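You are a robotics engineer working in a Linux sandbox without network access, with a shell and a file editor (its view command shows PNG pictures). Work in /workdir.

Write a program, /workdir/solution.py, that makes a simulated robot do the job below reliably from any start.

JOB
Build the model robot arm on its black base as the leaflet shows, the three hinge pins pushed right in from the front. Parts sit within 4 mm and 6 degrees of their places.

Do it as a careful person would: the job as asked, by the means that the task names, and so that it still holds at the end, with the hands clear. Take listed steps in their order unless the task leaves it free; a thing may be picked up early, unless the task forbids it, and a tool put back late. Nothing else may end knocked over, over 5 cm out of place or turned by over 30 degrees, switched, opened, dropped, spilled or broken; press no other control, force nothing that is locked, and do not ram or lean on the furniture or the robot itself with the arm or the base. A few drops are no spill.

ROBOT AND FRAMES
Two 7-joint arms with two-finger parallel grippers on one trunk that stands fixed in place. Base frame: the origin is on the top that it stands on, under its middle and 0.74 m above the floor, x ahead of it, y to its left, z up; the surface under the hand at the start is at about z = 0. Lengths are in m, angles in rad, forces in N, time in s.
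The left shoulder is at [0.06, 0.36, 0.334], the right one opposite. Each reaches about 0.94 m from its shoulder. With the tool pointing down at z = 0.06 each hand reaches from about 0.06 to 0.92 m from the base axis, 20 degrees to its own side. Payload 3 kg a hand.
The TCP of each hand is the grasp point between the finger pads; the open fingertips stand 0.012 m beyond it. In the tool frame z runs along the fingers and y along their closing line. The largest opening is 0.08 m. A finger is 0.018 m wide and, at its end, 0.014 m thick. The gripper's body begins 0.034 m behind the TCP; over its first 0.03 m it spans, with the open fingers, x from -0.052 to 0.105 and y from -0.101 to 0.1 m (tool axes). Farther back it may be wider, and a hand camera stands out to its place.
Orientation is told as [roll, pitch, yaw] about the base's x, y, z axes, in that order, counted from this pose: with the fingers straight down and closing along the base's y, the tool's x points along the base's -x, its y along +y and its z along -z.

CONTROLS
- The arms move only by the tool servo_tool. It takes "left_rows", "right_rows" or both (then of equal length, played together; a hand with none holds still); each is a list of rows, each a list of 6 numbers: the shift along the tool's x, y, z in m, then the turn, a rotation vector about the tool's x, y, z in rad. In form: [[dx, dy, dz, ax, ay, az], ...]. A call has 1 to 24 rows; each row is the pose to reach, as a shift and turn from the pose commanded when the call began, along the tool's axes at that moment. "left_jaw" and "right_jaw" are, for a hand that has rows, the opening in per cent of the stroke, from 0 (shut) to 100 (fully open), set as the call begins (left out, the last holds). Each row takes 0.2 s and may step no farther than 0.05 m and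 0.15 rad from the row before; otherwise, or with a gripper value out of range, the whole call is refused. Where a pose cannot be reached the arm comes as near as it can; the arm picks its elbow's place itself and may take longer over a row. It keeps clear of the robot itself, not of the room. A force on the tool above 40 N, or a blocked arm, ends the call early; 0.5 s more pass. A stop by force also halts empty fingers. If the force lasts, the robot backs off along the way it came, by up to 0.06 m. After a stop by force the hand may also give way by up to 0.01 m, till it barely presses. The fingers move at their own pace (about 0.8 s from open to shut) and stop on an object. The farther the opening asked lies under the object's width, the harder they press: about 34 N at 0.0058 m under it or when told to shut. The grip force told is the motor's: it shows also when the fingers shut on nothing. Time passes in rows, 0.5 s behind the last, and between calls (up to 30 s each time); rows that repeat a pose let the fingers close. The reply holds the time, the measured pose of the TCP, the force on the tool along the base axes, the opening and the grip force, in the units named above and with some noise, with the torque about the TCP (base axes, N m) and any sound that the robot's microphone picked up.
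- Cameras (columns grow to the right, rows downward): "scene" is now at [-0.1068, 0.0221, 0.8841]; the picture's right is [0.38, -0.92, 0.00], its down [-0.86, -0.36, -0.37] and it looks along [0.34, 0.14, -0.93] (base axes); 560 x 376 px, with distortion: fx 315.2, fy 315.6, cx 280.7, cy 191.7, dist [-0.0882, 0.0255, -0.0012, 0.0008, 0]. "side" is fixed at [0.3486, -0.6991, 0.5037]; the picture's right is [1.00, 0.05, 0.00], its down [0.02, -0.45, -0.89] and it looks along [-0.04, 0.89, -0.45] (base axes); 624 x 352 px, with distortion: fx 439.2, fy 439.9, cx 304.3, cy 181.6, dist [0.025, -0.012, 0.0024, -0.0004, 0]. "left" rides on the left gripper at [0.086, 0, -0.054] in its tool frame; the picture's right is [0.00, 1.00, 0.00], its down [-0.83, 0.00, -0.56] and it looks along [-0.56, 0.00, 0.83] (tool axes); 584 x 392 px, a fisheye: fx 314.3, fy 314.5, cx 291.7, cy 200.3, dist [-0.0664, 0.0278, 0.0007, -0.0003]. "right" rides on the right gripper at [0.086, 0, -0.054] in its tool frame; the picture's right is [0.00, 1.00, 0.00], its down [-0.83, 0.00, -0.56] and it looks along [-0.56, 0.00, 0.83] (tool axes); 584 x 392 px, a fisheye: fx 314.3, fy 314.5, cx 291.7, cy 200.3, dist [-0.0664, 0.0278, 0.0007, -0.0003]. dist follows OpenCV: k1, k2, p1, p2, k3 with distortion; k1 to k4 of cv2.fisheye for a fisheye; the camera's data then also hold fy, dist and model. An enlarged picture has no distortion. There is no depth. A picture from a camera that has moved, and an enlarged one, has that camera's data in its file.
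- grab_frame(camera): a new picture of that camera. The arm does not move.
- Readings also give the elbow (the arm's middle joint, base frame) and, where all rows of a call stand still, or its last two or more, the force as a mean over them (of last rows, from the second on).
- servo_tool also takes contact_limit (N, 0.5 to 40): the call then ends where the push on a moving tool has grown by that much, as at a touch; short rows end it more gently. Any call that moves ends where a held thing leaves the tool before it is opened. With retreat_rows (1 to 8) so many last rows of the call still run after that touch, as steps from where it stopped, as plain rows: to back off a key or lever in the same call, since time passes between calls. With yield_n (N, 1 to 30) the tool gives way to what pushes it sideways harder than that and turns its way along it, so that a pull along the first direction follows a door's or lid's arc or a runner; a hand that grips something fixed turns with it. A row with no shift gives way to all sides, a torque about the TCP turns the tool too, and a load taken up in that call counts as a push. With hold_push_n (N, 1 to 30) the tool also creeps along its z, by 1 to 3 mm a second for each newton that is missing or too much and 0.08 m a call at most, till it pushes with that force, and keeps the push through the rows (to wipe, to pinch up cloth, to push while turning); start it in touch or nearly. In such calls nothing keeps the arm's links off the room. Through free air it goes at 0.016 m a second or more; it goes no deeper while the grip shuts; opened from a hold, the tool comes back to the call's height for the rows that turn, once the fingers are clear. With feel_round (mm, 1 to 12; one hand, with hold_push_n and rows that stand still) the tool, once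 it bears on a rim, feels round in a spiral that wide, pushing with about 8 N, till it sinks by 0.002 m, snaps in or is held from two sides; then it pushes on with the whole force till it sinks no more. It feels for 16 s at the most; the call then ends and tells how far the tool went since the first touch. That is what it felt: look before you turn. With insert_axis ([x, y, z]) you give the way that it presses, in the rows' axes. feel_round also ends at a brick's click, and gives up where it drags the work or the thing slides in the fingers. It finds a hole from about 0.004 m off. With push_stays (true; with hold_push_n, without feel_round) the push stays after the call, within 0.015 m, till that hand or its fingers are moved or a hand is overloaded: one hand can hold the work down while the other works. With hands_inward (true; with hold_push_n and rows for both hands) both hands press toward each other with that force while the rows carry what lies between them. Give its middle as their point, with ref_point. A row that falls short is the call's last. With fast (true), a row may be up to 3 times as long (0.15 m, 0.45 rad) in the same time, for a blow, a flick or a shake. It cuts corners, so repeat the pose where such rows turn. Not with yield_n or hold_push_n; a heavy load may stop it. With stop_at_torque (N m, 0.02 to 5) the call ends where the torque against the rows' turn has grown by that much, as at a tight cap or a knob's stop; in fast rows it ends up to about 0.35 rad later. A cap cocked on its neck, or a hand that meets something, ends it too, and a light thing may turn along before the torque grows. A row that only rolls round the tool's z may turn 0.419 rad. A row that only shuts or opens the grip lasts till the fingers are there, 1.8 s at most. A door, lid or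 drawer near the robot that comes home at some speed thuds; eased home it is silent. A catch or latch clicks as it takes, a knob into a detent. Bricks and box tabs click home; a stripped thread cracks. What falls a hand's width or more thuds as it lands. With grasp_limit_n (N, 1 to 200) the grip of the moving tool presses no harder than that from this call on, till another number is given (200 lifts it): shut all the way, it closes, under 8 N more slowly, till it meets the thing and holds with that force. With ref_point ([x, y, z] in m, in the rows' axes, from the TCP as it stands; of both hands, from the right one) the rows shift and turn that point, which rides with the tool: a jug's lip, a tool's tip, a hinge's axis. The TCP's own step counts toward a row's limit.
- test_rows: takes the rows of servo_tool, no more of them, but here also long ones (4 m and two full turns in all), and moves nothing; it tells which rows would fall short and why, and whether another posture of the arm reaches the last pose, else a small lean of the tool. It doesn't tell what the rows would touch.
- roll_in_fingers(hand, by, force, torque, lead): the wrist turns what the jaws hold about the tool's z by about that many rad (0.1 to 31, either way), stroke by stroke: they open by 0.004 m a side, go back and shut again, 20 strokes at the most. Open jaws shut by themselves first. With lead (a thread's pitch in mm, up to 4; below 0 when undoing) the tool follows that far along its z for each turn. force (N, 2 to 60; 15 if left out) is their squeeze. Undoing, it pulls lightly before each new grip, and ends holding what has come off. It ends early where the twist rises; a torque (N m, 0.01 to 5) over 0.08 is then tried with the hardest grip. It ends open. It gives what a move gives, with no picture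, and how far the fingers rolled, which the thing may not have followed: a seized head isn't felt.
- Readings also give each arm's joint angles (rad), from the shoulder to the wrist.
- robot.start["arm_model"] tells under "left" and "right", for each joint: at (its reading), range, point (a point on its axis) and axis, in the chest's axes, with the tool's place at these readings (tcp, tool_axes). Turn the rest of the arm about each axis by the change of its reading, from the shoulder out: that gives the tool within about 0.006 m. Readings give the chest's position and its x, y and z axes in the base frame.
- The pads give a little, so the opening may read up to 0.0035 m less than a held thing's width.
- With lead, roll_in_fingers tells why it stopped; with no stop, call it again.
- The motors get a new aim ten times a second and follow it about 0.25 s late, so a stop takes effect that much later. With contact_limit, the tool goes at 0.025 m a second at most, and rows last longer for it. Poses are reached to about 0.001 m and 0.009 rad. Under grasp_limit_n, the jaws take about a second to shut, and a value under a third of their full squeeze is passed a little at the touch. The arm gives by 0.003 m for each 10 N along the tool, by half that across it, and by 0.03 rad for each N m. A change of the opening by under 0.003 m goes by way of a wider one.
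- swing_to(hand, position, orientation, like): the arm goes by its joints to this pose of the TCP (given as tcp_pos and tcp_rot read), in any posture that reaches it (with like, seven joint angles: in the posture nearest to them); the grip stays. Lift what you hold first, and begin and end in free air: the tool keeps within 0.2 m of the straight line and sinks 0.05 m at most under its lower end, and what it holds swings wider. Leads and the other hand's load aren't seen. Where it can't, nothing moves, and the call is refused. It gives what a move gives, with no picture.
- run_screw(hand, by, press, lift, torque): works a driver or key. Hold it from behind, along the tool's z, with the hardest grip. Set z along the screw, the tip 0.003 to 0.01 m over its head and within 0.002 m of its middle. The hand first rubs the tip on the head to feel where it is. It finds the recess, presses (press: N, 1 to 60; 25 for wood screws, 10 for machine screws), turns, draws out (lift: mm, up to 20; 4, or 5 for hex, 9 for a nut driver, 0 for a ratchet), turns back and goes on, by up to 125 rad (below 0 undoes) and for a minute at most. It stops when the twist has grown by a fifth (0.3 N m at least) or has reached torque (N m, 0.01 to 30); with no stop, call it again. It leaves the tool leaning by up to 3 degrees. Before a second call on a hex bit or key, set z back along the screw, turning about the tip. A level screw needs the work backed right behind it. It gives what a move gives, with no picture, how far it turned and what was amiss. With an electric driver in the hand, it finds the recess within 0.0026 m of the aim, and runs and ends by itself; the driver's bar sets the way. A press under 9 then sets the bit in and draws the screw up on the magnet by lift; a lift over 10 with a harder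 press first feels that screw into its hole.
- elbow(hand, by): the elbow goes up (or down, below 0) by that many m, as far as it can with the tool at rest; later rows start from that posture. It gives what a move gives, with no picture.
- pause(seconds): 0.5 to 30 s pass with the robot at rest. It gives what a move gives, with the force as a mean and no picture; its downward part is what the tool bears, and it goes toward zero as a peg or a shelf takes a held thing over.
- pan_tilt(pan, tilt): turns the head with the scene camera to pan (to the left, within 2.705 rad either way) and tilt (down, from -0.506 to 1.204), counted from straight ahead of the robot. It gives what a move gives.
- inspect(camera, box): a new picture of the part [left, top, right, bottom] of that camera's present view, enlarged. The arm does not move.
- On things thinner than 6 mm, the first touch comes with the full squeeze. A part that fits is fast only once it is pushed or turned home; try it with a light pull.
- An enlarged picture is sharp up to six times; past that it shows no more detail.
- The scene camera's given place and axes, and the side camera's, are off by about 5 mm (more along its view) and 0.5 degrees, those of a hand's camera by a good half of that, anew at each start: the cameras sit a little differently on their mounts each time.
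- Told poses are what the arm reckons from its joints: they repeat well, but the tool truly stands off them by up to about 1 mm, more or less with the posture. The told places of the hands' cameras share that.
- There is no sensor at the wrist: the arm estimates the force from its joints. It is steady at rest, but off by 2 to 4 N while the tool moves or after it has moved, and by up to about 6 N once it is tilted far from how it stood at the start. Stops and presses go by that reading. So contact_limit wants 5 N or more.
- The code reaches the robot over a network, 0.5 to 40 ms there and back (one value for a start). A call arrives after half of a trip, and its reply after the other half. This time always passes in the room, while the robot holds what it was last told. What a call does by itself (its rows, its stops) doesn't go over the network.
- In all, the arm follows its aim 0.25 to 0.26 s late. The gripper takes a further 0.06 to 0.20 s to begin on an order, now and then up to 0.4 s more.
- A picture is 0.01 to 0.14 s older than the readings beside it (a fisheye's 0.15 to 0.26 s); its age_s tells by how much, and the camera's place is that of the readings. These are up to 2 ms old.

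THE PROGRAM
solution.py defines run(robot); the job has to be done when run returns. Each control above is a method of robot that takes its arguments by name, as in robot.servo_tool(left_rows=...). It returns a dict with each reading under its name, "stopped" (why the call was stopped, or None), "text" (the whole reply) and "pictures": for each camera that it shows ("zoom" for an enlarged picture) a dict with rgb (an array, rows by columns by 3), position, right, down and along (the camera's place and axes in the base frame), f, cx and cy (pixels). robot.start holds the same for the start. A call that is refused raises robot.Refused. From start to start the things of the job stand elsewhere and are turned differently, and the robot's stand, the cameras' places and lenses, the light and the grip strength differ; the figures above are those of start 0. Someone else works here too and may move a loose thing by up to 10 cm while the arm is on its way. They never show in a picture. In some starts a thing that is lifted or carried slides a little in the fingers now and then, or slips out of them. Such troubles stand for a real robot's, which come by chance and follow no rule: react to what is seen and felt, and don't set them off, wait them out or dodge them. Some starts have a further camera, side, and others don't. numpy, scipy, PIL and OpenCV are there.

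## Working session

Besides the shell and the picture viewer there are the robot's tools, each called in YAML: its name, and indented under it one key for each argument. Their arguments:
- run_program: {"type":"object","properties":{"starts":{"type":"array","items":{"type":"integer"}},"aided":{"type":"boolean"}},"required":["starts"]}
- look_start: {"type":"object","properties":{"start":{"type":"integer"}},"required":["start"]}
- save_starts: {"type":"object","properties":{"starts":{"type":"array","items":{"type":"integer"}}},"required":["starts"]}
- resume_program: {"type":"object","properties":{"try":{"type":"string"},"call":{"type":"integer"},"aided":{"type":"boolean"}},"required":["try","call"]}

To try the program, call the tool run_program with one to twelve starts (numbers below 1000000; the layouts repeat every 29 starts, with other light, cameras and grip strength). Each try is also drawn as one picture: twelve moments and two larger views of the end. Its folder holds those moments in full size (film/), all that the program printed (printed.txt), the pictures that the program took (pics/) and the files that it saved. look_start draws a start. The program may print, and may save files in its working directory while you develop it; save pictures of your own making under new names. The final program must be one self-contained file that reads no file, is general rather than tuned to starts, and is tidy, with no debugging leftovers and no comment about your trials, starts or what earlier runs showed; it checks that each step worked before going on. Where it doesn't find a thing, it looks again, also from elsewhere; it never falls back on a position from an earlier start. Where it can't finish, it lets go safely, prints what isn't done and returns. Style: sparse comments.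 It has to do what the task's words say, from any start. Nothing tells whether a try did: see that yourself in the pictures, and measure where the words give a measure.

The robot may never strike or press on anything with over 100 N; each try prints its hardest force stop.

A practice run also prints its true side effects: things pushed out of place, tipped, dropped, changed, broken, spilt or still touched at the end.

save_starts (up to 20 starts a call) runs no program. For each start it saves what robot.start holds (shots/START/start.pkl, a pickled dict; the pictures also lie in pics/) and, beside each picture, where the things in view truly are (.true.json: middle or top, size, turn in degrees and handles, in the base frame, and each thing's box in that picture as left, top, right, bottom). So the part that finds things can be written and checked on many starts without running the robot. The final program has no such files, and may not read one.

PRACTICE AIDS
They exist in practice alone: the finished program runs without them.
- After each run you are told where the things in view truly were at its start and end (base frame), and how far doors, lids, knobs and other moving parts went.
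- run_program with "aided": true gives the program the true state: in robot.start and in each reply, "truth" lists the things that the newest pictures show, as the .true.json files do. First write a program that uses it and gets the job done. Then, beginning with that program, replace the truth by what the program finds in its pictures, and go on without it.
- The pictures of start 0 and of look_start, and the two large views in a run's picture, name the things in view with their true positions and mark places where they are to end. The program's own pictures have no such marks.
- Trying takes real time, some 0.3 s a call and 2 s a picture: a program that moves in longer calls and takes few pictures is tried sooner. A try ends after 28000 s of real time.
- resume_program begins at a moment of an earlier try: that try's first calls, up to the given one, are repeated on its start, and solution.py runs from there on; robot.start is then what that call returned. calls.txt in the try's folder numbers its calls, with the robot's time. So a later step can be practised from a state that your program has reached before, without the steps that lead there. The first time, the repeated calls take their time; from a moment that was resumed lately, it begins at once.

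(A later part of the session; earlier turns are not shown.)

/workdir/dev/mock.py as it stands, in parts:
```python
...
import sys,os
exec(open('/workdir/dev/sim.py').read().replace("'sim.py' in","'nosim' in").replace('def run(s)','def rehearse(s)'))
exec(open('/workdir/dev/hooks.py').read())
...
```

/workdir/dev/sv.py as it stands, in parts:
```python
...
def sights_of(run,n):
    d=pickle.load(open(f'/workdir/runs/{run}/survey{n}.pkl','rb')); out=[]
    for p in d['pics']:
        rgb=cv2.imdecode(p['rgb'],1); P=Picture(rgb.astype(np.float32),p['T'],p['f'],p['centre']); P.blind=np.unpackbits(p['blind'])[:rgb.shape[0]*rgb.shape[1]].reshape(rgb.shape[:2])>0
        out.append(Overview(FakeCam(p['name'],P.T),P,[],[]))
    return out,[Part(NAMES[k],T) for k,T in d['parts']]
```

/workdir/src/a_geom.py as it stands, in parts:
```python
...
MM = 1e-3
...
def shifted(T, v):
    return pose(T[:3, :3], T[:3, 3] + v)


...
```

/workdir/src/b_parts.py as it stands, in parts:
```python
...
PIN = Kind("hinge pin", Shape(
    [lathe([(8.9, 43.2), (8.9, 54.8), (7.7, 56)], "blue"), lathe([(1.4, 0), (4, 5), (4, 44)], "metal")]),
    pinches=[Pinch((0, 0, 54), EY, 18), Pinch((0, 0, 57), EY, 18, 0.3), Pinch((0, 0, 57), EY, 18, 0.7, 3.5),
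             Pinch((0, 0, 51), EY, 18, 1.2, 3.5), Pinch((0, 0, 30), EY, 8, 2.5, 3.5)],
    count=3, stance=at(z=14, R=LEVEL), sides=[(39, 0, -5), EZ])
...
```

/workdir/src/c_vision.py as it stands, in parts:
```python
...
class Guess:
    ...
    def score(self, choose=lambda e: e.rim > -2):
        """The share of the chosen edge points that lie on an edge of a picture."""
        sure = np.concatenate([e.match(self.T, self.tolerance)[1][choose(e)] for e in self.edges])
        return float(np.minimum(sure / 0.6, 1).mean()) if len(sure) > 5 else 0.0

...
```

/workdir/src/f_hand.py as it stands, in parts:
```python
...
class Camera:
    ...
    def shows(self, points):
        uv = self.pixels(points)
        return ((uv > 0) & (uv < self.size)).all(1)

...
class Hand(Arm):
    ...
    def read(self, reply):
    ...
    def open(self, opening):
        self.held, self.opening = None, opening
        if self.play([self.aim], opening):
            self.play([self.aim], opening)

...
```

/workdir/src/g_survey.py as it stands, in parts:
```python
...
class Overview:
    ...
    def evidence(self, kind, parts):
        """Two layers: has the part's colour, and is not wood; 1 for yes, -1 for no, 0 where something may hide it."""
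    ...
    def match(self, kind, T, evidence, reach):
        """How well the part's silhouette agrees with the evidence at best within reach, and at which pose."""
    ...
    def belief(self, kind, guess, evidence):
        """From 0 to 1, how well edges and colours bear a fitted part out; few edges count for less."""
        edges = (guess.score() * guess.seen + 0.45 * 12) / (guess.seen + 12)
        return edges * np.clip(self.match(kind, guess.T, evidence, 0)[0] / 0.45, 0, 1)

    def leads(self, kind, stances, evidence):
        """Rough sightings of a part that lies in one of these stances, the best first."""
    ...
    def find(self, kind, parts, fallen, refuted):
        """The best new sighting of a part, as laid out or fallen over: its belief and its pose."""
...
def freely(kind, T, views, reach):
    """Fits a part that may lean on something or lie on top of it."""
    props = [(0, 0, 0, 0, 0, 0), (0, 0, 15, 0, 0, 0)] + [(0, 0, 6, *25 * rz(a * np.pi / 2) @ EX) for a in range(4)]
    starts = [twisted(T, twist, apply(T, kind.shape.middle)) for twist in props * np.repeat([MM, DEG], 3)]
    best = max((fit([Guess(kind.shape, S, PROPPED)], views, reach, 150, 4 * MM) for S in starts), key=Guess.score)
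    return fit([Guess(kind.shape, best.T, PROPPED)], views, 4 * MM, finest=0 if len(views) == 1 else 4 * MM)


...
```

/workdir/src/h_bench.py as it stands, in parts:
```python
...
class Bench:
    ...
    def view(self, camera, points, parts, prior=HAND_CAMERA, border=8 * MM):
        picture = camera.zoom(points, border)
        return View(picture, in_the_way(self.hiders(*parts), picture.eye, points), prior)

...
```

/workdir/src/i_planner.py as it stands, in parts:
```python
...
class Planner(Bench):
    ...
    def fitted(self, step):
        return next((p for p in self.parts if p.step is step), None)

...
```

View /tmp/crop.png

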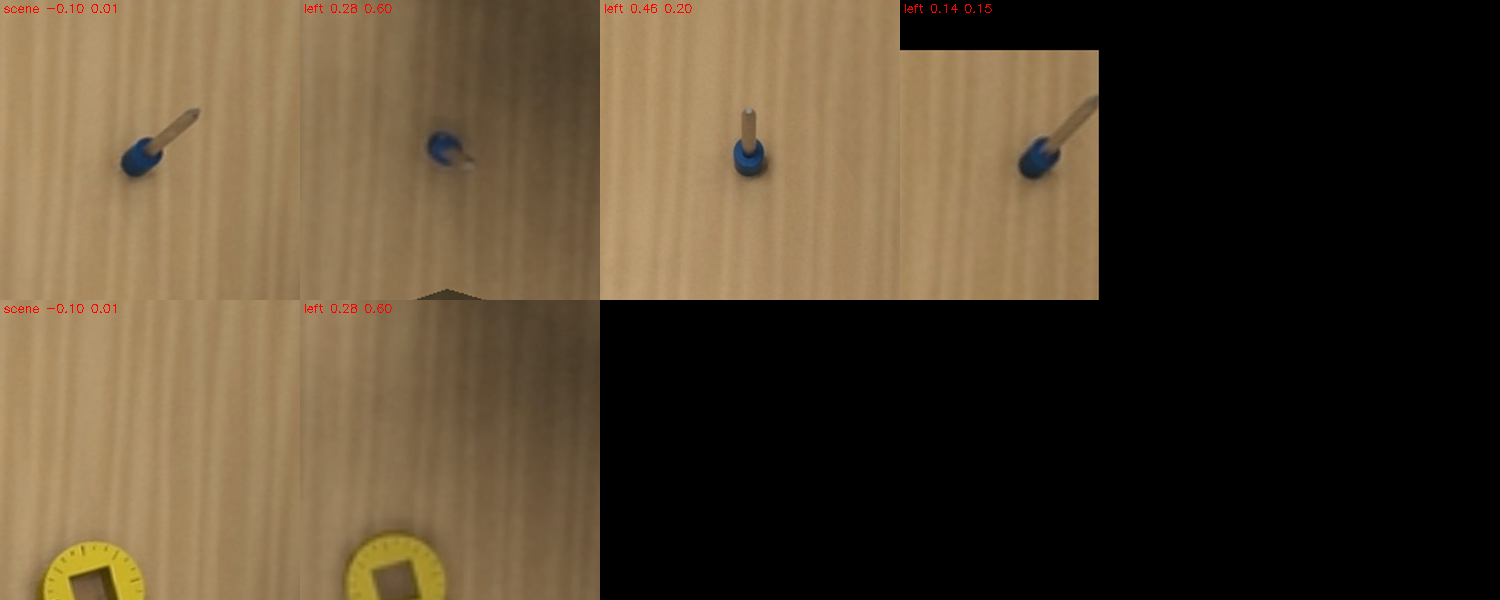

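```bash
cd /workdir; export OMP_NUM_THREADS=1 OPENBLAS_NUM_THREADS=1; cat > /tmp/t12.py <<'EOF'
exec(open('/workdir/dev/sim.py').read())
def note(*a): pass
S,P=sights_of('035_start20',3); T0=shifted(PIN.stances[2],np.array([.46,.479,0]))
for s in S:
    if not s.picture.shows(T0[None,:3,3]).all(): continue
    ev=s.evidence(PIN,P); m=s.match(PIN,T0,ev,.004); g=s.fitted(PIN,m[1],P,3*MM)
    L=s.leads(PIN,(1,2),ev); near=[(i,round(a,2),round(T[2,2],1)) for i,(a,T) in enumerate(L) if np.linalg.norm(T[:2,3]-T0[:2,3])<.07]
    b,T=s.find(PIN,P,1,[])
    print(s.camera.name,'match %.2f score %.2f seen %d belief %.2f'%(m[0],g.score(),g.seen,s.belief(PIN,g,ev)),len(L),near[:4],'find',round(b,2),T is not None and T[:3,3])
g=freely(PIN,T0,[s.view(PIN,T0,P,.025) for s in S if s.picture.shows(T0[None,:3,3]).all()],.009); print(g.score(),g.seen)
EOF
python /tmp/t12.py
```

```text
scene match 0.34 score 0.79 seen 81 belief 0.46 102 [(100, 0.33, np.float64(0.1)), (101, 0.31, np.float64(-1.0))] find 0.4 [ 0.259 -0.452  0.003]
left match 0.22 score 0.70 seen 76 belief 0.24 0 [] find 0.0 False
left match 0.35 score 0.79 seen 80 belief 0.57 1 [(0, 0.39, np.float64(-1.0))] find 0.46 [0.459 0.486 0.056]
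0.8592371831804014 235
```

```bash
cd /workdir && wc -l src/*.py dev/hooks.py && ls runs | tail -12 && cat src/b_parts.py
```

```text
   277 src/a_geom.py
   171 src/b_parts.py
   238 src/c_vision.py
   168 src/d_body.py
   444 src/e_plan.py
   185 src/f_hand.py
   204 src/g_survey.py
   343 src/h_bench.py
   267 src/i_planner.py
   345 src/j_handler.py
    91 src/k_job.py
    54 dev/hooks.py
  2787 total
035_start11
035_start15
035_start18
035_start19
035_start20
035_start21
035_start7
035_start8
m10_2
m1_0
m3_1
m7_2


# ---------------------------------------------------------------- the kit and the leaflet

def at(x=0.0, y=0.0, z=0.0, R=None):
    return pose(R, np.array([x, y, z]) * MM)


def spins(n):
    return [pose(rz(2 * np.pi * k / n)) for k in range(n)]


class Pinch:
    """A place on a part for the pads: middle, closing axis, width, how unwelcome it is, how near the fingertips."""

    def __init__(self, middle, axis, width, cost=0.0, shallow=0.0):
        self.middle, self.axis, self.width, self.cost = np.array(middle) * MM, axis, width * MM, cost
        self.shallow = shallow * MM


class Kind:
    """A sort of part: the turns that leave it the same, how it may lie, and the slots it has for other parts."""

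    def __init__(self, name, shape, turns=None, pinches=(), count=1, stance=None, sides=(), slots=(), twins=()):
        self.name, self.shape, self.pinches, self.count, self.slots = name, shape, pinches, count, slots
        self.stances = [pose(swing_between(down, -EZ), (shape.corners @ down).max() * EZ)
                        for down in unit(np.array([-EZ, *sides]))]
        if stance is not None:
            self.stances[0] = stance
        self.round = turns is None
        self.turns = np.array(spins(24) if self.round else turns)
        self.twins = [np.eye(4), *twins]

    def alike(self, T):
        """The poses that are the same as T for this part; of a round one that lies, some have a level y."""
        if self.round and abs(T[2, 2]) < 0.95:
            T = T @ pose(rz(np.arctan2(T[2, 1], T[2, 0])))
        return T @ self.turns

    def nearest(self, T, wanted):
        """The pose that is the same as T for this part and nearest to the wanted one."""
        if self.round:
            return pose(swing_between(wanted[:3, 2], T[:3, 2]) @ wanted[:3, :3], T[:3, 3])
        return max(T @ self.turns, key=lambda S: np.trace(S[:3, :3].T @ wanted[:3, :3]))


def cross_hole(x, z, half, hosts=(0,)):
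    return [mouth(circle(4.6) + (x, z), 1, side * half, side, hosts) for side in (-1, 1)]


HALF_TURN_X, HALF_TURN_Y, HALF_TURN_Z = (pose(R(np.pi)) for R in (rx, ry, rz))
LEVEL = rx(np.pi / 2)

BASE = Kind("base", Shape(
    [box((-72.2, 60), 50, (0, 17.9), "black", 0.6), lathe([(32.9, 17), (32.9, 35.6)], "black", 0.6),
     box(12, 12, (35, 64), "grey", 1.0)],
    [mouth(circle(6.55) + (-52.4, 0), 2, 17.9, 1)]), spins(1), [Pinch((0, 0, 52), EY, 24), Pinch((0, 0, 52), EX, 24)])

RING = Kind("dial ring", Shape(
    [lathe([(29.5, 0), (29.5, 10)], "yellow", 0.6)],
    [mouth(rectangle(12.5, 12.5), 2, 10, 1), mouth(rectangle(12.5, 12.5), 2, 0, -1)]), spins(4),
    [Pinch(rz(a * DEG) @ (x, 0, z), rz(a * DEG) @ EY, 59, cost + 0.1 * (a > 0))
     for x, z, cost in ((0, 11, 0.0), (0, 13.5, 0.5), (7, 13.5, 1.0), (13, 13.5, 2.2)) for a in range(0, 90, 15)])

TURRET = Kind("turret", Shape(
    [lathe([(31, 0), (31, 25.5)], "grey", 0.8), box(23, 20, (25, 64), "grey", 0.6)]
    + [prism([(-23, 25), (23, 25), (23, 64), (17, 70), (-17, 70), (-23, 64)], 1, (s * 10.4, s * 20), "grey", 0.6)
       for s in (-1, 1)],
    cross_hole(0, 50.3, 20, (1, 2, 3))
    + [mouth(rectangle(18.6, 10.6), 2, 64, 1, (1,)), mouth(rectangle(12.5, 12.5), 2, 0, -1)]), spins(2),
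    [Pinch((0, 0, 54), EY, 40), Pinch((0, 0, 42), EY, 40, 0.2), Pinch((0, 0, 52), EX, 46, 0.1),
     Pinch((0, 0, 42), EX, 46, 0.3)], sides=[EZ, (0, 4, 1)])

LOWER_ARM = Kind("lower arm", Shape(
    [prism(rectangle(18, 55.2, 2.1), 1, (-10, 10), "teal", 1.0)], cross_hole(0, 31.1, 10) + cross_hole(0, -31.1, 10)),
    [np.eye(4), HALF_TURN_X, HALF_TURN_Y, HALF_TURN_Z],
    [Pinch((0, y, z), EX, 36, cost) for z, cost in ((40, 0.0), (28, 0.1), (16, 0.3), (0, 0.5)) for y in (-4, 4)]
    + [Pinch((0, 0, 42), EY, 20, 0.2), Pinch((0, 0, 20), EY, 20, 0.4)], stance=at(z=10, R=LEVEL), sides=[EX, EZ])

ELBOW = Kind("elbow housing", Shape(
    [box(24, 20, (5, 78), "grey", 0.6), lathe([(16, 77), (16, 90)], "grey", 0.8),
     prism([(-23, -16), (-23, 16), (-66, 16), (-70, 12), (-70, -12), (-66, -16)], 2, (42, 56), "grey", 1.0)]
    + [prism([(-24, 5), (-19, 0), (19, 0), (24, 5), (24, 9), (-24, 9)], 1, (s * 10.4, s * 20), "grey", 0.6)
       for s in (-1, 1)],
    cross_hole(0, 18, 20) + [mouth(circle(6.6), 2, 90, 1, (1,)), mouth(circle(6.6) + (-53.1, 0), 2, 56, 1, (2,)),
                             mouth(rectangle(10.5, (49.5, 70.3)), 0, 24, 1), mouth(rectangle(18.6, 10.6), 2, 5, -1)]),
    spins(1),
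    [Pinch((0, 0, 65), EY, 40), Pinch((0, 0, 52), EY, 40, 0.2), Pinch((0, 0, 36), EY, 40, 0.4),
     Pinch((0, -6, 27), EX, 48, 0.8), Pinch((0, 6, 27), EX, 48, 0.8)]
    + [Pinch((0, 0, z), rz(a * DEG) @ EY, 32, 1.0) for a in range(0, 180, 15) for z in (87.5, 90.5)], sides=[EY, -EY, EX])

FOREARM = Kind("forearm", Shape(
    [box((-22.8, 21.2), 16, 16, "teal", 3.8), prism(rectangle((0, 52.8), 12, 1.2), 1, (-10, 10), "teal", 0.8),
     box((-52.7, 0), 10, 10, "teal", 1.0)], cross_hole(37, 0, 10, (1,))),
    spins(1),
    [Pinch((x, 0, 0), EY, 32, cost) for x, cost in ((8, 0.0), (0, 0.1))]
    + [Pinch((x, 0, 7), EY, 32, 0.3) for x in (-10, 0, 8)]
    + [Pinch((42, 0, 2), EY, 20, 0.5), Pinch((-40, 0, 2), EY, 20, 1.0), Pinch((8, 0, 0), EZ, 32, 0.5)], sides=[EY],
    twins=[HALF_TURN_Z, pose(LEVEL), pose(LEVEL) @ HALF_TURN_Y])

WRIST = Kind("wrist housing", Shape(
    [prism(np.r_[circle(20) + (52, 0), [(0.3, 20), (0.3, -20)]], 2, (-17.9, 17.9), "grey", 0.6)],
    cross_hole(16, 0, 20) + [mouth(circle(10.55) + (54, 0), 2, 17.9 * s, s) for s in (-1, 1)]
    + [mouth(rectangle(10.4, 12.6), 0, 0.3, -1)]), spins(1),
    [Pinch((38, 0, 0), EY, 40), Pinch((28, 0, 0), EY, 40, 0.1), Pinch((32, 0, 0), EZ, 36, 0.5),
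     Pinch((36.1, 0, 12), EX, 71.7, 1.5)]
    + [Pinch((x, 0, 9), EY, 40, 0.3) for x in (12, 30, 48)], sides=[EY, -EX])

MOTOR = Kind("axis motor", Shape(
    [lathe([(14, 16.5), (14, 38), (12, 40)], "black"), lathe([(14, 10.1), (14, 16.5)], "metal", 0.4),
     lathe([(3.2, 0), (6, 2.4), (6, 11)], "metal")], [band(14, 16.5, (0, 1))]),
    pinches=[Pinch((0, 0, 27), EY, 28), Pinch((0, 0, 34), EY, 28, 0.2), Pinch((0, 0, 20), EZ, 40, 2.0)],
    count=3, sides=[EX, EZ])

FLANGE = Kind("tool flange", Shape(
    [lathe([(15, 24.5), (15, 35.2), (14.2, 36)], "grey"), lathe([(8.5, 0), (10, 1.5), (10, 25)], "grey")],
    [mouth(circle(7.5), 2, 36, 1)]),
    pinches=[Pinch((0, 0, 35), EY, 30), Pinch((0, 0, 38.5), EY, 30, 0.2), Pinch((0, 0, 30), EY, 30, 0.5),
             Pinch((0, 0, 12), EY, 20, 2.0), Pinch((0, 0, 18), EZ, 36, 2.0)],
    sides=[(23, 0, -5), EZ])

PIN = Kind("hinge pin", Shape(
    [lathe([(8.9, 43.2), (8.9, 54.8), (7.7, 56)], "blue"), lathe([(1.4, 0), (4, 5), (4, 44)], "metal")]),
    pinches=[Pinch((0, 0, 54), EY, 18), Pinch((0, 0, 57), EY, 18, 0.3), Pinch((0, 0, 57), EY, 18, 0.7, 3.5),
             Pinch((0, 0, 51), EY, 18, 1.2, 3.5), Pinch((0, 0, 30), EY, 8, 2.5, 3.5)],
    count=3, stance=at(z=14, R=LEVEL), sides=[(39, 0, -5), EZ])

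STYLUS = Kind("stylus", Shape(
    [lathe([(7, 66), (7, 82), (5, 84)], "red"), lathe([(1.5, 0), (4.9, 7.6), (4.9, 67)], "red")]),
    pinches=[Pinch((0, 0, 77), EY, 14), Pinch((0, 0, 80), EY, 14, 0.1), Pinch((0, 0, 77), EY, 14, 0.8, 4.5),
             Pinch((0, 0, 45), EY, 9.8, 2.5, 4.5)],
    stance=at(z=4), sides=[(28, 0, -1)])

RACK = Kind("parts rack", Shape(
    [box(135, 20, (0, 14), "white"), lathe([(9.5, 13), (9.5, 36)], "white", at=(122, 0))],
    [mouth(circle(r) + (x, 0), 2, 14, 1) for x, r in ((-103, 6.6), (-45, 6.6), (13, 6.6), (69, 10.5))]), spins(1),
    slots=[(STYLUS, at(122, 0, 4))])

PIN_REST = Kind("pin rest", Shape(
    [box(75, 16, (0, 10), "white")]
    + [box(x, 16, (9, 16), "white") for x in ((-75, -54.5), (-45.5, -4.5), (4.5, 45.5), (54.5, 75))]), spins(2),
    slots=[(PIN, S @ at(x, 25.6, 14, LEVEL)) for x in (-50, 0, 50) for S in spins(2)])

PARTS = (RING, LOWER_ARM, FOREARM, ELBOW, TURRET, WRIST, MOTOR, FLANGE, STYLUS, PIN)
KIT = (BASE, RACK, PIN_REST, *PARTS)


class Step:
    """A part's place on its host, the way it goes in (host's axes) and how deep (mm)."""

    def __init__(self, title, kind, host, place, way, depth):
        self.title, self.kind, self.host, self.place, self.way, self.depth = title, kind, host, place, way, depth * MM
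        self.level = not way[2]


LEAFLET = (
    Step("dial ring", RING, BASE, at(z=36), -EZ, 28),
    Step("turret", TURRET, BASE, at(z=46), -EZ, 18),
    Step("lower arm", LOWER_ARM, TURRET, at(z=81.3), -EZ, 44),
    Step("shoulder pin", PIN, TURRET, at(0, 23, 50.3, LEVEL), EY, 43),
    Step("elbow housing", ELBOW, LOWER_ARM, at(z=13.1), -EZ, 42),
    Step("elbow pin", PIN, ELBOW, at(0, 23, 18, LEVEL), EY, 43),
    Step("base motor", MOTOR, BASE, at(-52.4, 0, 8), -EZ, 10),
    Step("shelf motor", MOTOR, ELBOW, at(-53.1, 0, 46), -EZ, 10),
    Step("top motor", MOTOR, ELBOW, at(0, 0, 80), -EZ, 10),
    Step("forearm", FOREARM, ELBOW, at(47, 0, 60), -EX, 30),
    Step("wrist housing", WRIST, FOREARM, at(21), -EX, 32),
    Step("wrist pin", PIN, WRIST, at(16, 23, 0, LEVEL), EY, 43),
    Step("tool flange", FLANGE, WRIST, at(54, 0, -6.5), -EZ, 24.5),
    Step("stylus", STYLUS, FLANGE, at(z=-30), -EZ, 66),
)
```

```bash
cd /workdir && cat src/i_planner.py
```

```text
# ---------------------------------------------------------------- what to do next

DETOUR, EASY_FIT, HARD_FIT = 1.5, 3.0, 4.8
SITES = sorted(((0.3 + abs(angle) / 360 + shift / 200, angle * DEG, shift * MM * rz(way * np.pi / 4) @ EX)
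                for angle in (0, -28, 28, -55, 55, -90, 90, -135, 135) for shift in (0, 45, 90)
                for way in range(8 if shift else 1)), key=lambda site: site[0])[1:]
FOOTPRINT = box((-81, 69), 59, (11, 12)).skin(10 * MM)
SHOVE = 30 * MM
DOT = Kind("spot to press", Shape([lathe([(1, 0), (1, 1)])]))
POKES = [Grip(pose(FINGERS_DOWN @ ry(-tilt * DEG)) @ at(-9 * np.sign(tilt), 0, -12), 0.0) for tilt in range(-90, 91, 10)]


class Planner(Bench):
    """Chooses hands and grips and, where no grip serves both ends, a place to set a part down and grip it anew."""

    def __init__(self, robot):
        super().__init__(robot)
        self.shy, self.siting, self.slides, self.put_off = SHY, [], 0, set()

    def fitted(self, step):
        return next((p for p in self.parts if p.step is step), None)

    def undone(self):
        return [step for step in LEAFLET if not self.fitted(step)]

    def loose(self, kind):
        return [p for p in self.parts if p.kind is kind and not p.step]

    def host(self, step, parts=None):
        return next(p for p in parts or self.parts if p.kind is step.host and (p.step or p.kind is BASE))

    def goal(self, step, parts=None):
        return self.host(step, parts).T @ step.place

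    def way(self, step, parts=None):
        return self.host(step, parts).T[:3, :3] @ step.way

    def supposing(self, **changes):
        trial = copy.copy(self)
        vars(trial).update(changes)
        return trial

    def ahead(self, due):
        """The parts as they will stand when a step is due."""
        parts, n = self.standing(), LEAFLET.index(due)
        for step in LEAFLET[:n]:
            if not self.fitted(step):
                parts.append(Part(step.kind, self.goal(step, parts), step))
        return [p for p in parts if p.step or p.kind not in PARTS
                or any(p.kind is step.kind and p.due in (step, None) for step in LEAFLET[n:])]

    def spaces(self, parts, without):
        obstacles = Obstacles(self.table, placed([p for p in parts if p is not without]))
        return [Space(hand, obstacles, self.other(hand).column, self.shy) for hand in self.hands]

    def beginnings(self, part, parts, askew=False):
        """How a leg can begin: an arm's space, the visit that takes the part unless it is held, and the grips."""
        spaces = self.spaces(parts, part)
        return ([(space, (), [space.arm.grip]) for space in spaces if space.arm.held is part]
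                or [(space, (Visit(space, part, part.outward, True, askew=askew),), None) for space in spaces])

    def holds_on(self, part, parts):
        """Those beginnings by which a part can be had at all, if need be gripped askew."""
        return [way for way in self.beginnings(part, parts, True) if not way[1] or cheapest([(0, [way[1]])], 11)[1]]

    def fitting(self, space, step, parts, grips=None):
        outward = -self.way(step, parts) * (step.depth + 6 * MM)
        return Visit(space, Part(step.kind, self.goal(step, parts), step), outward, False, grips)

    def floor_room(self, places, part):
        """How far it is from these places on the table to anything but the part."""
        things = Obstacles(None, placed(self.standing(part))).room(places * [1, 1, 0] + 8 * MM * EZ, ample=0.2)
        return np.minimum(things, self.table.floor(places))

    def spots(self, part):
        """Free places on the table that are handy for one arm or the other, with their costs."""
        cells = Table.CELLS[::5, ::5].reshape(-1, 3)
        room = self.floor_room(cells, part) - part.kind.shape.radius
        away = norm(cells - self.base.middle, axis=1)
        costs = 2 * shortfall(room, 80 * MM) + 6 * shortfall(away, 0.3) + 20 * shortfall(0.5, away)
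        costs[(room < 10 * MM) | (cells[:, 0] < 0.12)] = np.inf
        spots = []
        for hand in self.hands * 2:
            handy = costs + ((norm((cells - hand.shoulder)[:, :2], axis=1) - 0.42) / 0.25) ** 2
            k = handy.argmin()
            if handy[k] < np.inf:
                spots.append((0.3 * costs[k], cells[k]))
                costs[norm(cells - cells[k], axis=1) < 0.1] = np.inf
        return spots

    def restings(self, part):
        """Poses in which the part can be left on the table or in an empty slot, with their costs."""
        kind = part.kind
        slots = [Part(kind, holder.T @ T @ at(z=2)) for holder in self.parts for k, T in holder.kind.slots if k is kind is PIN]
        out = [(0, slot) for slot in slots if all(norm(p.middle - slot.middle) > 30 * MM for p in self.loose(kind))]
        for cost, spot in self.spots(part):
            for stance, T in enumerate(kind.stances):
                poses = headings(kind, stance) if apply(T, kind.shape.corners)[:, 2].min() < MM else []
                out += [(cost + (stance > 0), Part(kind, shifted(T, spot - apply(T, kind.shape.middle) * [1, 1, 0])))
                        for T in poses[::1 + len(poses) // 13]]
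        return out

    def hangings(self, hand):
        """Poses, with their costs, in which a part that sits oddly in the fingers can be let go just above the table."""
        kind, out, spots = hand.held.kind, [], self.spots(hand.held)
        for tilt in np.arange(-45, 46, 15) * DEG:
            tool = pose(FINGERS_DOWN @ ry(tilt))
            T = tool @ inv(hand.grip.T)
            low = min(apply(T, kind.shape.corners)[:, 2].min(), apply(tool, hand_skin(hand.width))[:, 2].min() - 5 * MM)
            out += [(cost + 200 * (apply(T, kind.shape.middle)[2] - low), Part(kind, shifted(S @ T, spot - low * EZ)))
                    for cost, spot in spots for S in spins(8)]
        return out

    def direct(self, step, candidates, limit):
        parts = self.ahead(step)
        return cheapest([(0, [take + (self.fitting(space, step, parts, grips),)])
                         for part in candidates for space, take, grips in self.beginnings(part, parts)], limit)

    def detour(self, step, candidates, limit):
        """Sets a part down now where it can be gripped well when the step is due."""
        parts, options = self.ahead(step), []
        for part in candidates:
            beginnings = self.holds_on(part, self.standing())
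            fits = [self.fitting(space, step, parts) for space in self.spaces(parts, part)]
            for cost, resting in self.restings(part):
                firsts = [take + (Visit(space, resting, DOWN_TO_TABLE, False, grips),) for space, take, grips in beginnings]
                seconds = [(Visit(put.space, resting, UP, True), put) for put in fits]
                options += [(cost + DETOUR * (1 + part.moves), legs) for legs in itertools.product(firsts, seconds)]
        return cheapest(options, limit)

    def chain(self, step, candidates, limit=14):
        """The cost and the transfers of the best way to fit one of the candidates."""
        direct = self.direct(step, candidates, min(limit, 9))
        if direct[0] < EASY_FIT:
            return direct
        return min(direct, self.detour(step, candidates, min(direct[0], limit)), key=lambda found: found[0])

    def move_to(self, part, restings):
        beginnings = self.holds_on(part, self.standing())
        return cheapest([(cost, [take + (Visit(space, resting, DOWN_TO_TABLE, False, grips),)])
                         for cost, resting in restings for space, take, grips in beginnings], 14)[1]

    def aside(self, part):
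        """Transfers that bring a part to a free place, if possible to one that suits its step."""
        steps = [step for step in self.undone() if step.kind is part.kind and part.due in (step, None)]
        return steps and self.detour(steps[-1], [part], 14)[1] or self.move_to(part, self.restings(part))

    def righting(self, candidates):
        """Transfers that lay a fallen part down anew, as one new grip may not be enough to right it."""
        for part in candidates:
            up = part.kind.stances[0][2, :3]
            if part.T[2, :3] @ up < 0.97 and part.moves < 2:
                return self.move_to(part, [(cost, p) for cost, p in self.restings(part) if p.T[2, :3] @ up > -0.7])
        return None

    def shoving(self, candidates):
        """A stroke for closed fingers that pushes a part out of a corner where it cannot be gripped."""
        options = []
        for part in [p for p in candidates if not self.holds_on(p, self.standing())]:
            spaces = self.spaces(self.standing(), part)
            for way in rz(np.arange(12) * np.pi / 6) @ EX:
                cost = shortfall(self.floor_room(part.middle + np.outer([0.5, 1, 1.5], SHOVE * way), part), 80 * MM).sum()
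                end = part.middle + (SHOVE + ((part.corners - part.middle) @ way).min()) * way
                for extra, z in ((0, 5 * MM), (0.5, part.middle[2] + 4 * MM)):
                    spot = Part(DOT, at_height(pose(p=end), z))
                    options += [(2 * cost + extra, [(Visit(space, spot, -(SHOVE + 22 * MM) * way, False, POKES[5:-5]),)])
                                for space in spaces]
        return cheapest(options, 14)[1]

    def riddance(self, hand):
        """Transfers that put down what a hand holds, in one way or another."""
        return self.aside(hand.held) or self.move_to(hand.held, self.hangings(hand))

    def clearing(self, step, candidates):
        """Transfers that take a loose part out of the way of a step."""
        marks = np.array([self.goal(step, self.ahead(step))[:3, 3]] + [p.middle for p in candidates])
        away = {p: norm(marks - p.middle, axis=1).min() for p in self.standing(*candidates)}
        near = sorted((p for p in away if p.kind in PARTS and not p.step and away[p] < 0.2), key=away.get)

        def works_without(parts):
            return self.supposing(parts=[p for p in self.parts if p not in parts]).chain(step, candidates)[1]

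        if near and works_without(near):
            n = next(n for n in range(len(near)) if works_without(near[:n + 1]))
            return next(filter(None, map(self.aside, near[n::-1])), None)
        return None

    def trouble(self, T, steps, limit):
        """How hard the steps are with the base at T and no other loose part about; the hardest goes to the front."""
        total = 0.0
        for step in list(steps):
            trial = self.supposing(parts=[Part(BASE, T)] + [p for p in self.parts if p.kind in (RACK, PIN_REST, step.kind)])
            cost = trial.chain(step, trial.loose(step.kind), HARD_FIT + min(limit - total, 5))[0]
            total += np.clip(cost - HARD_FIT, 0, 5)
            if cost > HARD_FIT:
                steps.insert(0, steps.pop(steps.index(step)))
            if total >= limit:
                break
        return total

    def sliding(self, T):
        """The loose parts in the way of the base's slide to T, and the transfers for the slide without them."""
        base = self.base
        swept = carried(np.array(through([base.T, T], 10 * MM)), FOOTPRINT)
        near = [p for p in self.standing(base) if Obstacles(None, placed([p])).room(swept).min() < 6 * MM]
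        room = self.table.room(*swept.reshape(-1, 3).T).reshape(len(swept), -1).min(1)
        if room.min() < min(room[0], 6 * MM) or any(p.kind not in PARTS for p in near):
            return near, None
        return near, cheapest([(0, [(Slide(space, base, T),)]) for space in self.spaces(self.standing(*near), base)], 5)[1]

    def best_site(self):
        """The base's pose, or another one if a step would be too hard with it as it stands."""
        takeable = [part.kind for part in self.parts if part.kind in PARTS and self.holds_on(part, [])]
        best, steps = self.base.T, [step for step in LEAFLET if step.kind in takeable]
        least = self.trouble(best, steps, np.inf)
        note("  trouble", least, steps[0].title)  # dev
        for cost, angle, shift in SITES:
            T = pose(rz(angle) @ self.base.T[:3, :3], self.base.T[:3, 3] + shift)
            near, transfers = self.sliding(T) if cost + 0.5 < least else ([], None)
            if transfers and (cost := cost + 0.5 * len(near)) < least:
                cost += self.trouble(T, steps, least - cost)
                if cost < least and all(map(self.aside, near)):
                    note("  site", cost, angle / DEG, shift, [p.kind.name for p in near])  # dev
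                    least, best = cost, T
        return best

    def resite(self):
        """The next transfers that bring the base to its site, if it is not there."""
        if all(apart(self.base.T, T, 12, 4) for T in self.siting):
            self.siting = [self.base.T, self.best_site()]
        if not apart(self.base.T, self.siting[1], 12, 4):
            return None
        near, transfers = self.sliding(self.siting[1])
        return self.aside(near[0]) if near else transfers

    def prepare(self, step):
        """The transfers that lead to a step, if need be with less room to the robot's own body; marks its part."""
        loose = self.loose(step.kind)
        candidates = [p for p in loose if p.due is step] or [p for p in loose if not p.due] or loose
        for trial in (self.supposing(shy=shy) for shy in (SHY, 4 * MM, -4 * MM, -10 * MM) if candidates):
            cost, transfers = trial.chain(step, candidates)
            note("  plan", step.title, trial.shy / MM, cost, len(transfers or ()))  # dev
            if transfers:
                transfers[0].part.due = step
            elif step is not self.undone()[0] and trial.supposing(parts=self.ahead(step)).chain(step, candidates)[1]:
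                break
            if transfers := transfers or trial.righting(candidates) or trial.clearing(step, candidates):
                return transfers
        self.put_off.add(step)
        return None

    def plan(self):
        """The next transfers; what has to be moved for any step is moved while the model is still low."""
        step, *later = self.undone()
        for hand in self.hands:
            if hand.held:
                return hand.held.kind is step.kind and self.chain(step, [hand.held])[1] or self.riddance(hand)
        if step is LEAFLET[0] and self.slides < 4 and (transfers := self.resite()):
            return transfers
        for ahead in [step, *later]:
            if ahead not in self.put_off and not any(p.due is ahead for p in self.parts):
                transfers = self.prepare(ahead)
                if transfers and not transfers[0].goal.step:
                    return transfers
        return self.prepare(step) or self.shoving(self.loose(step.kind))
```

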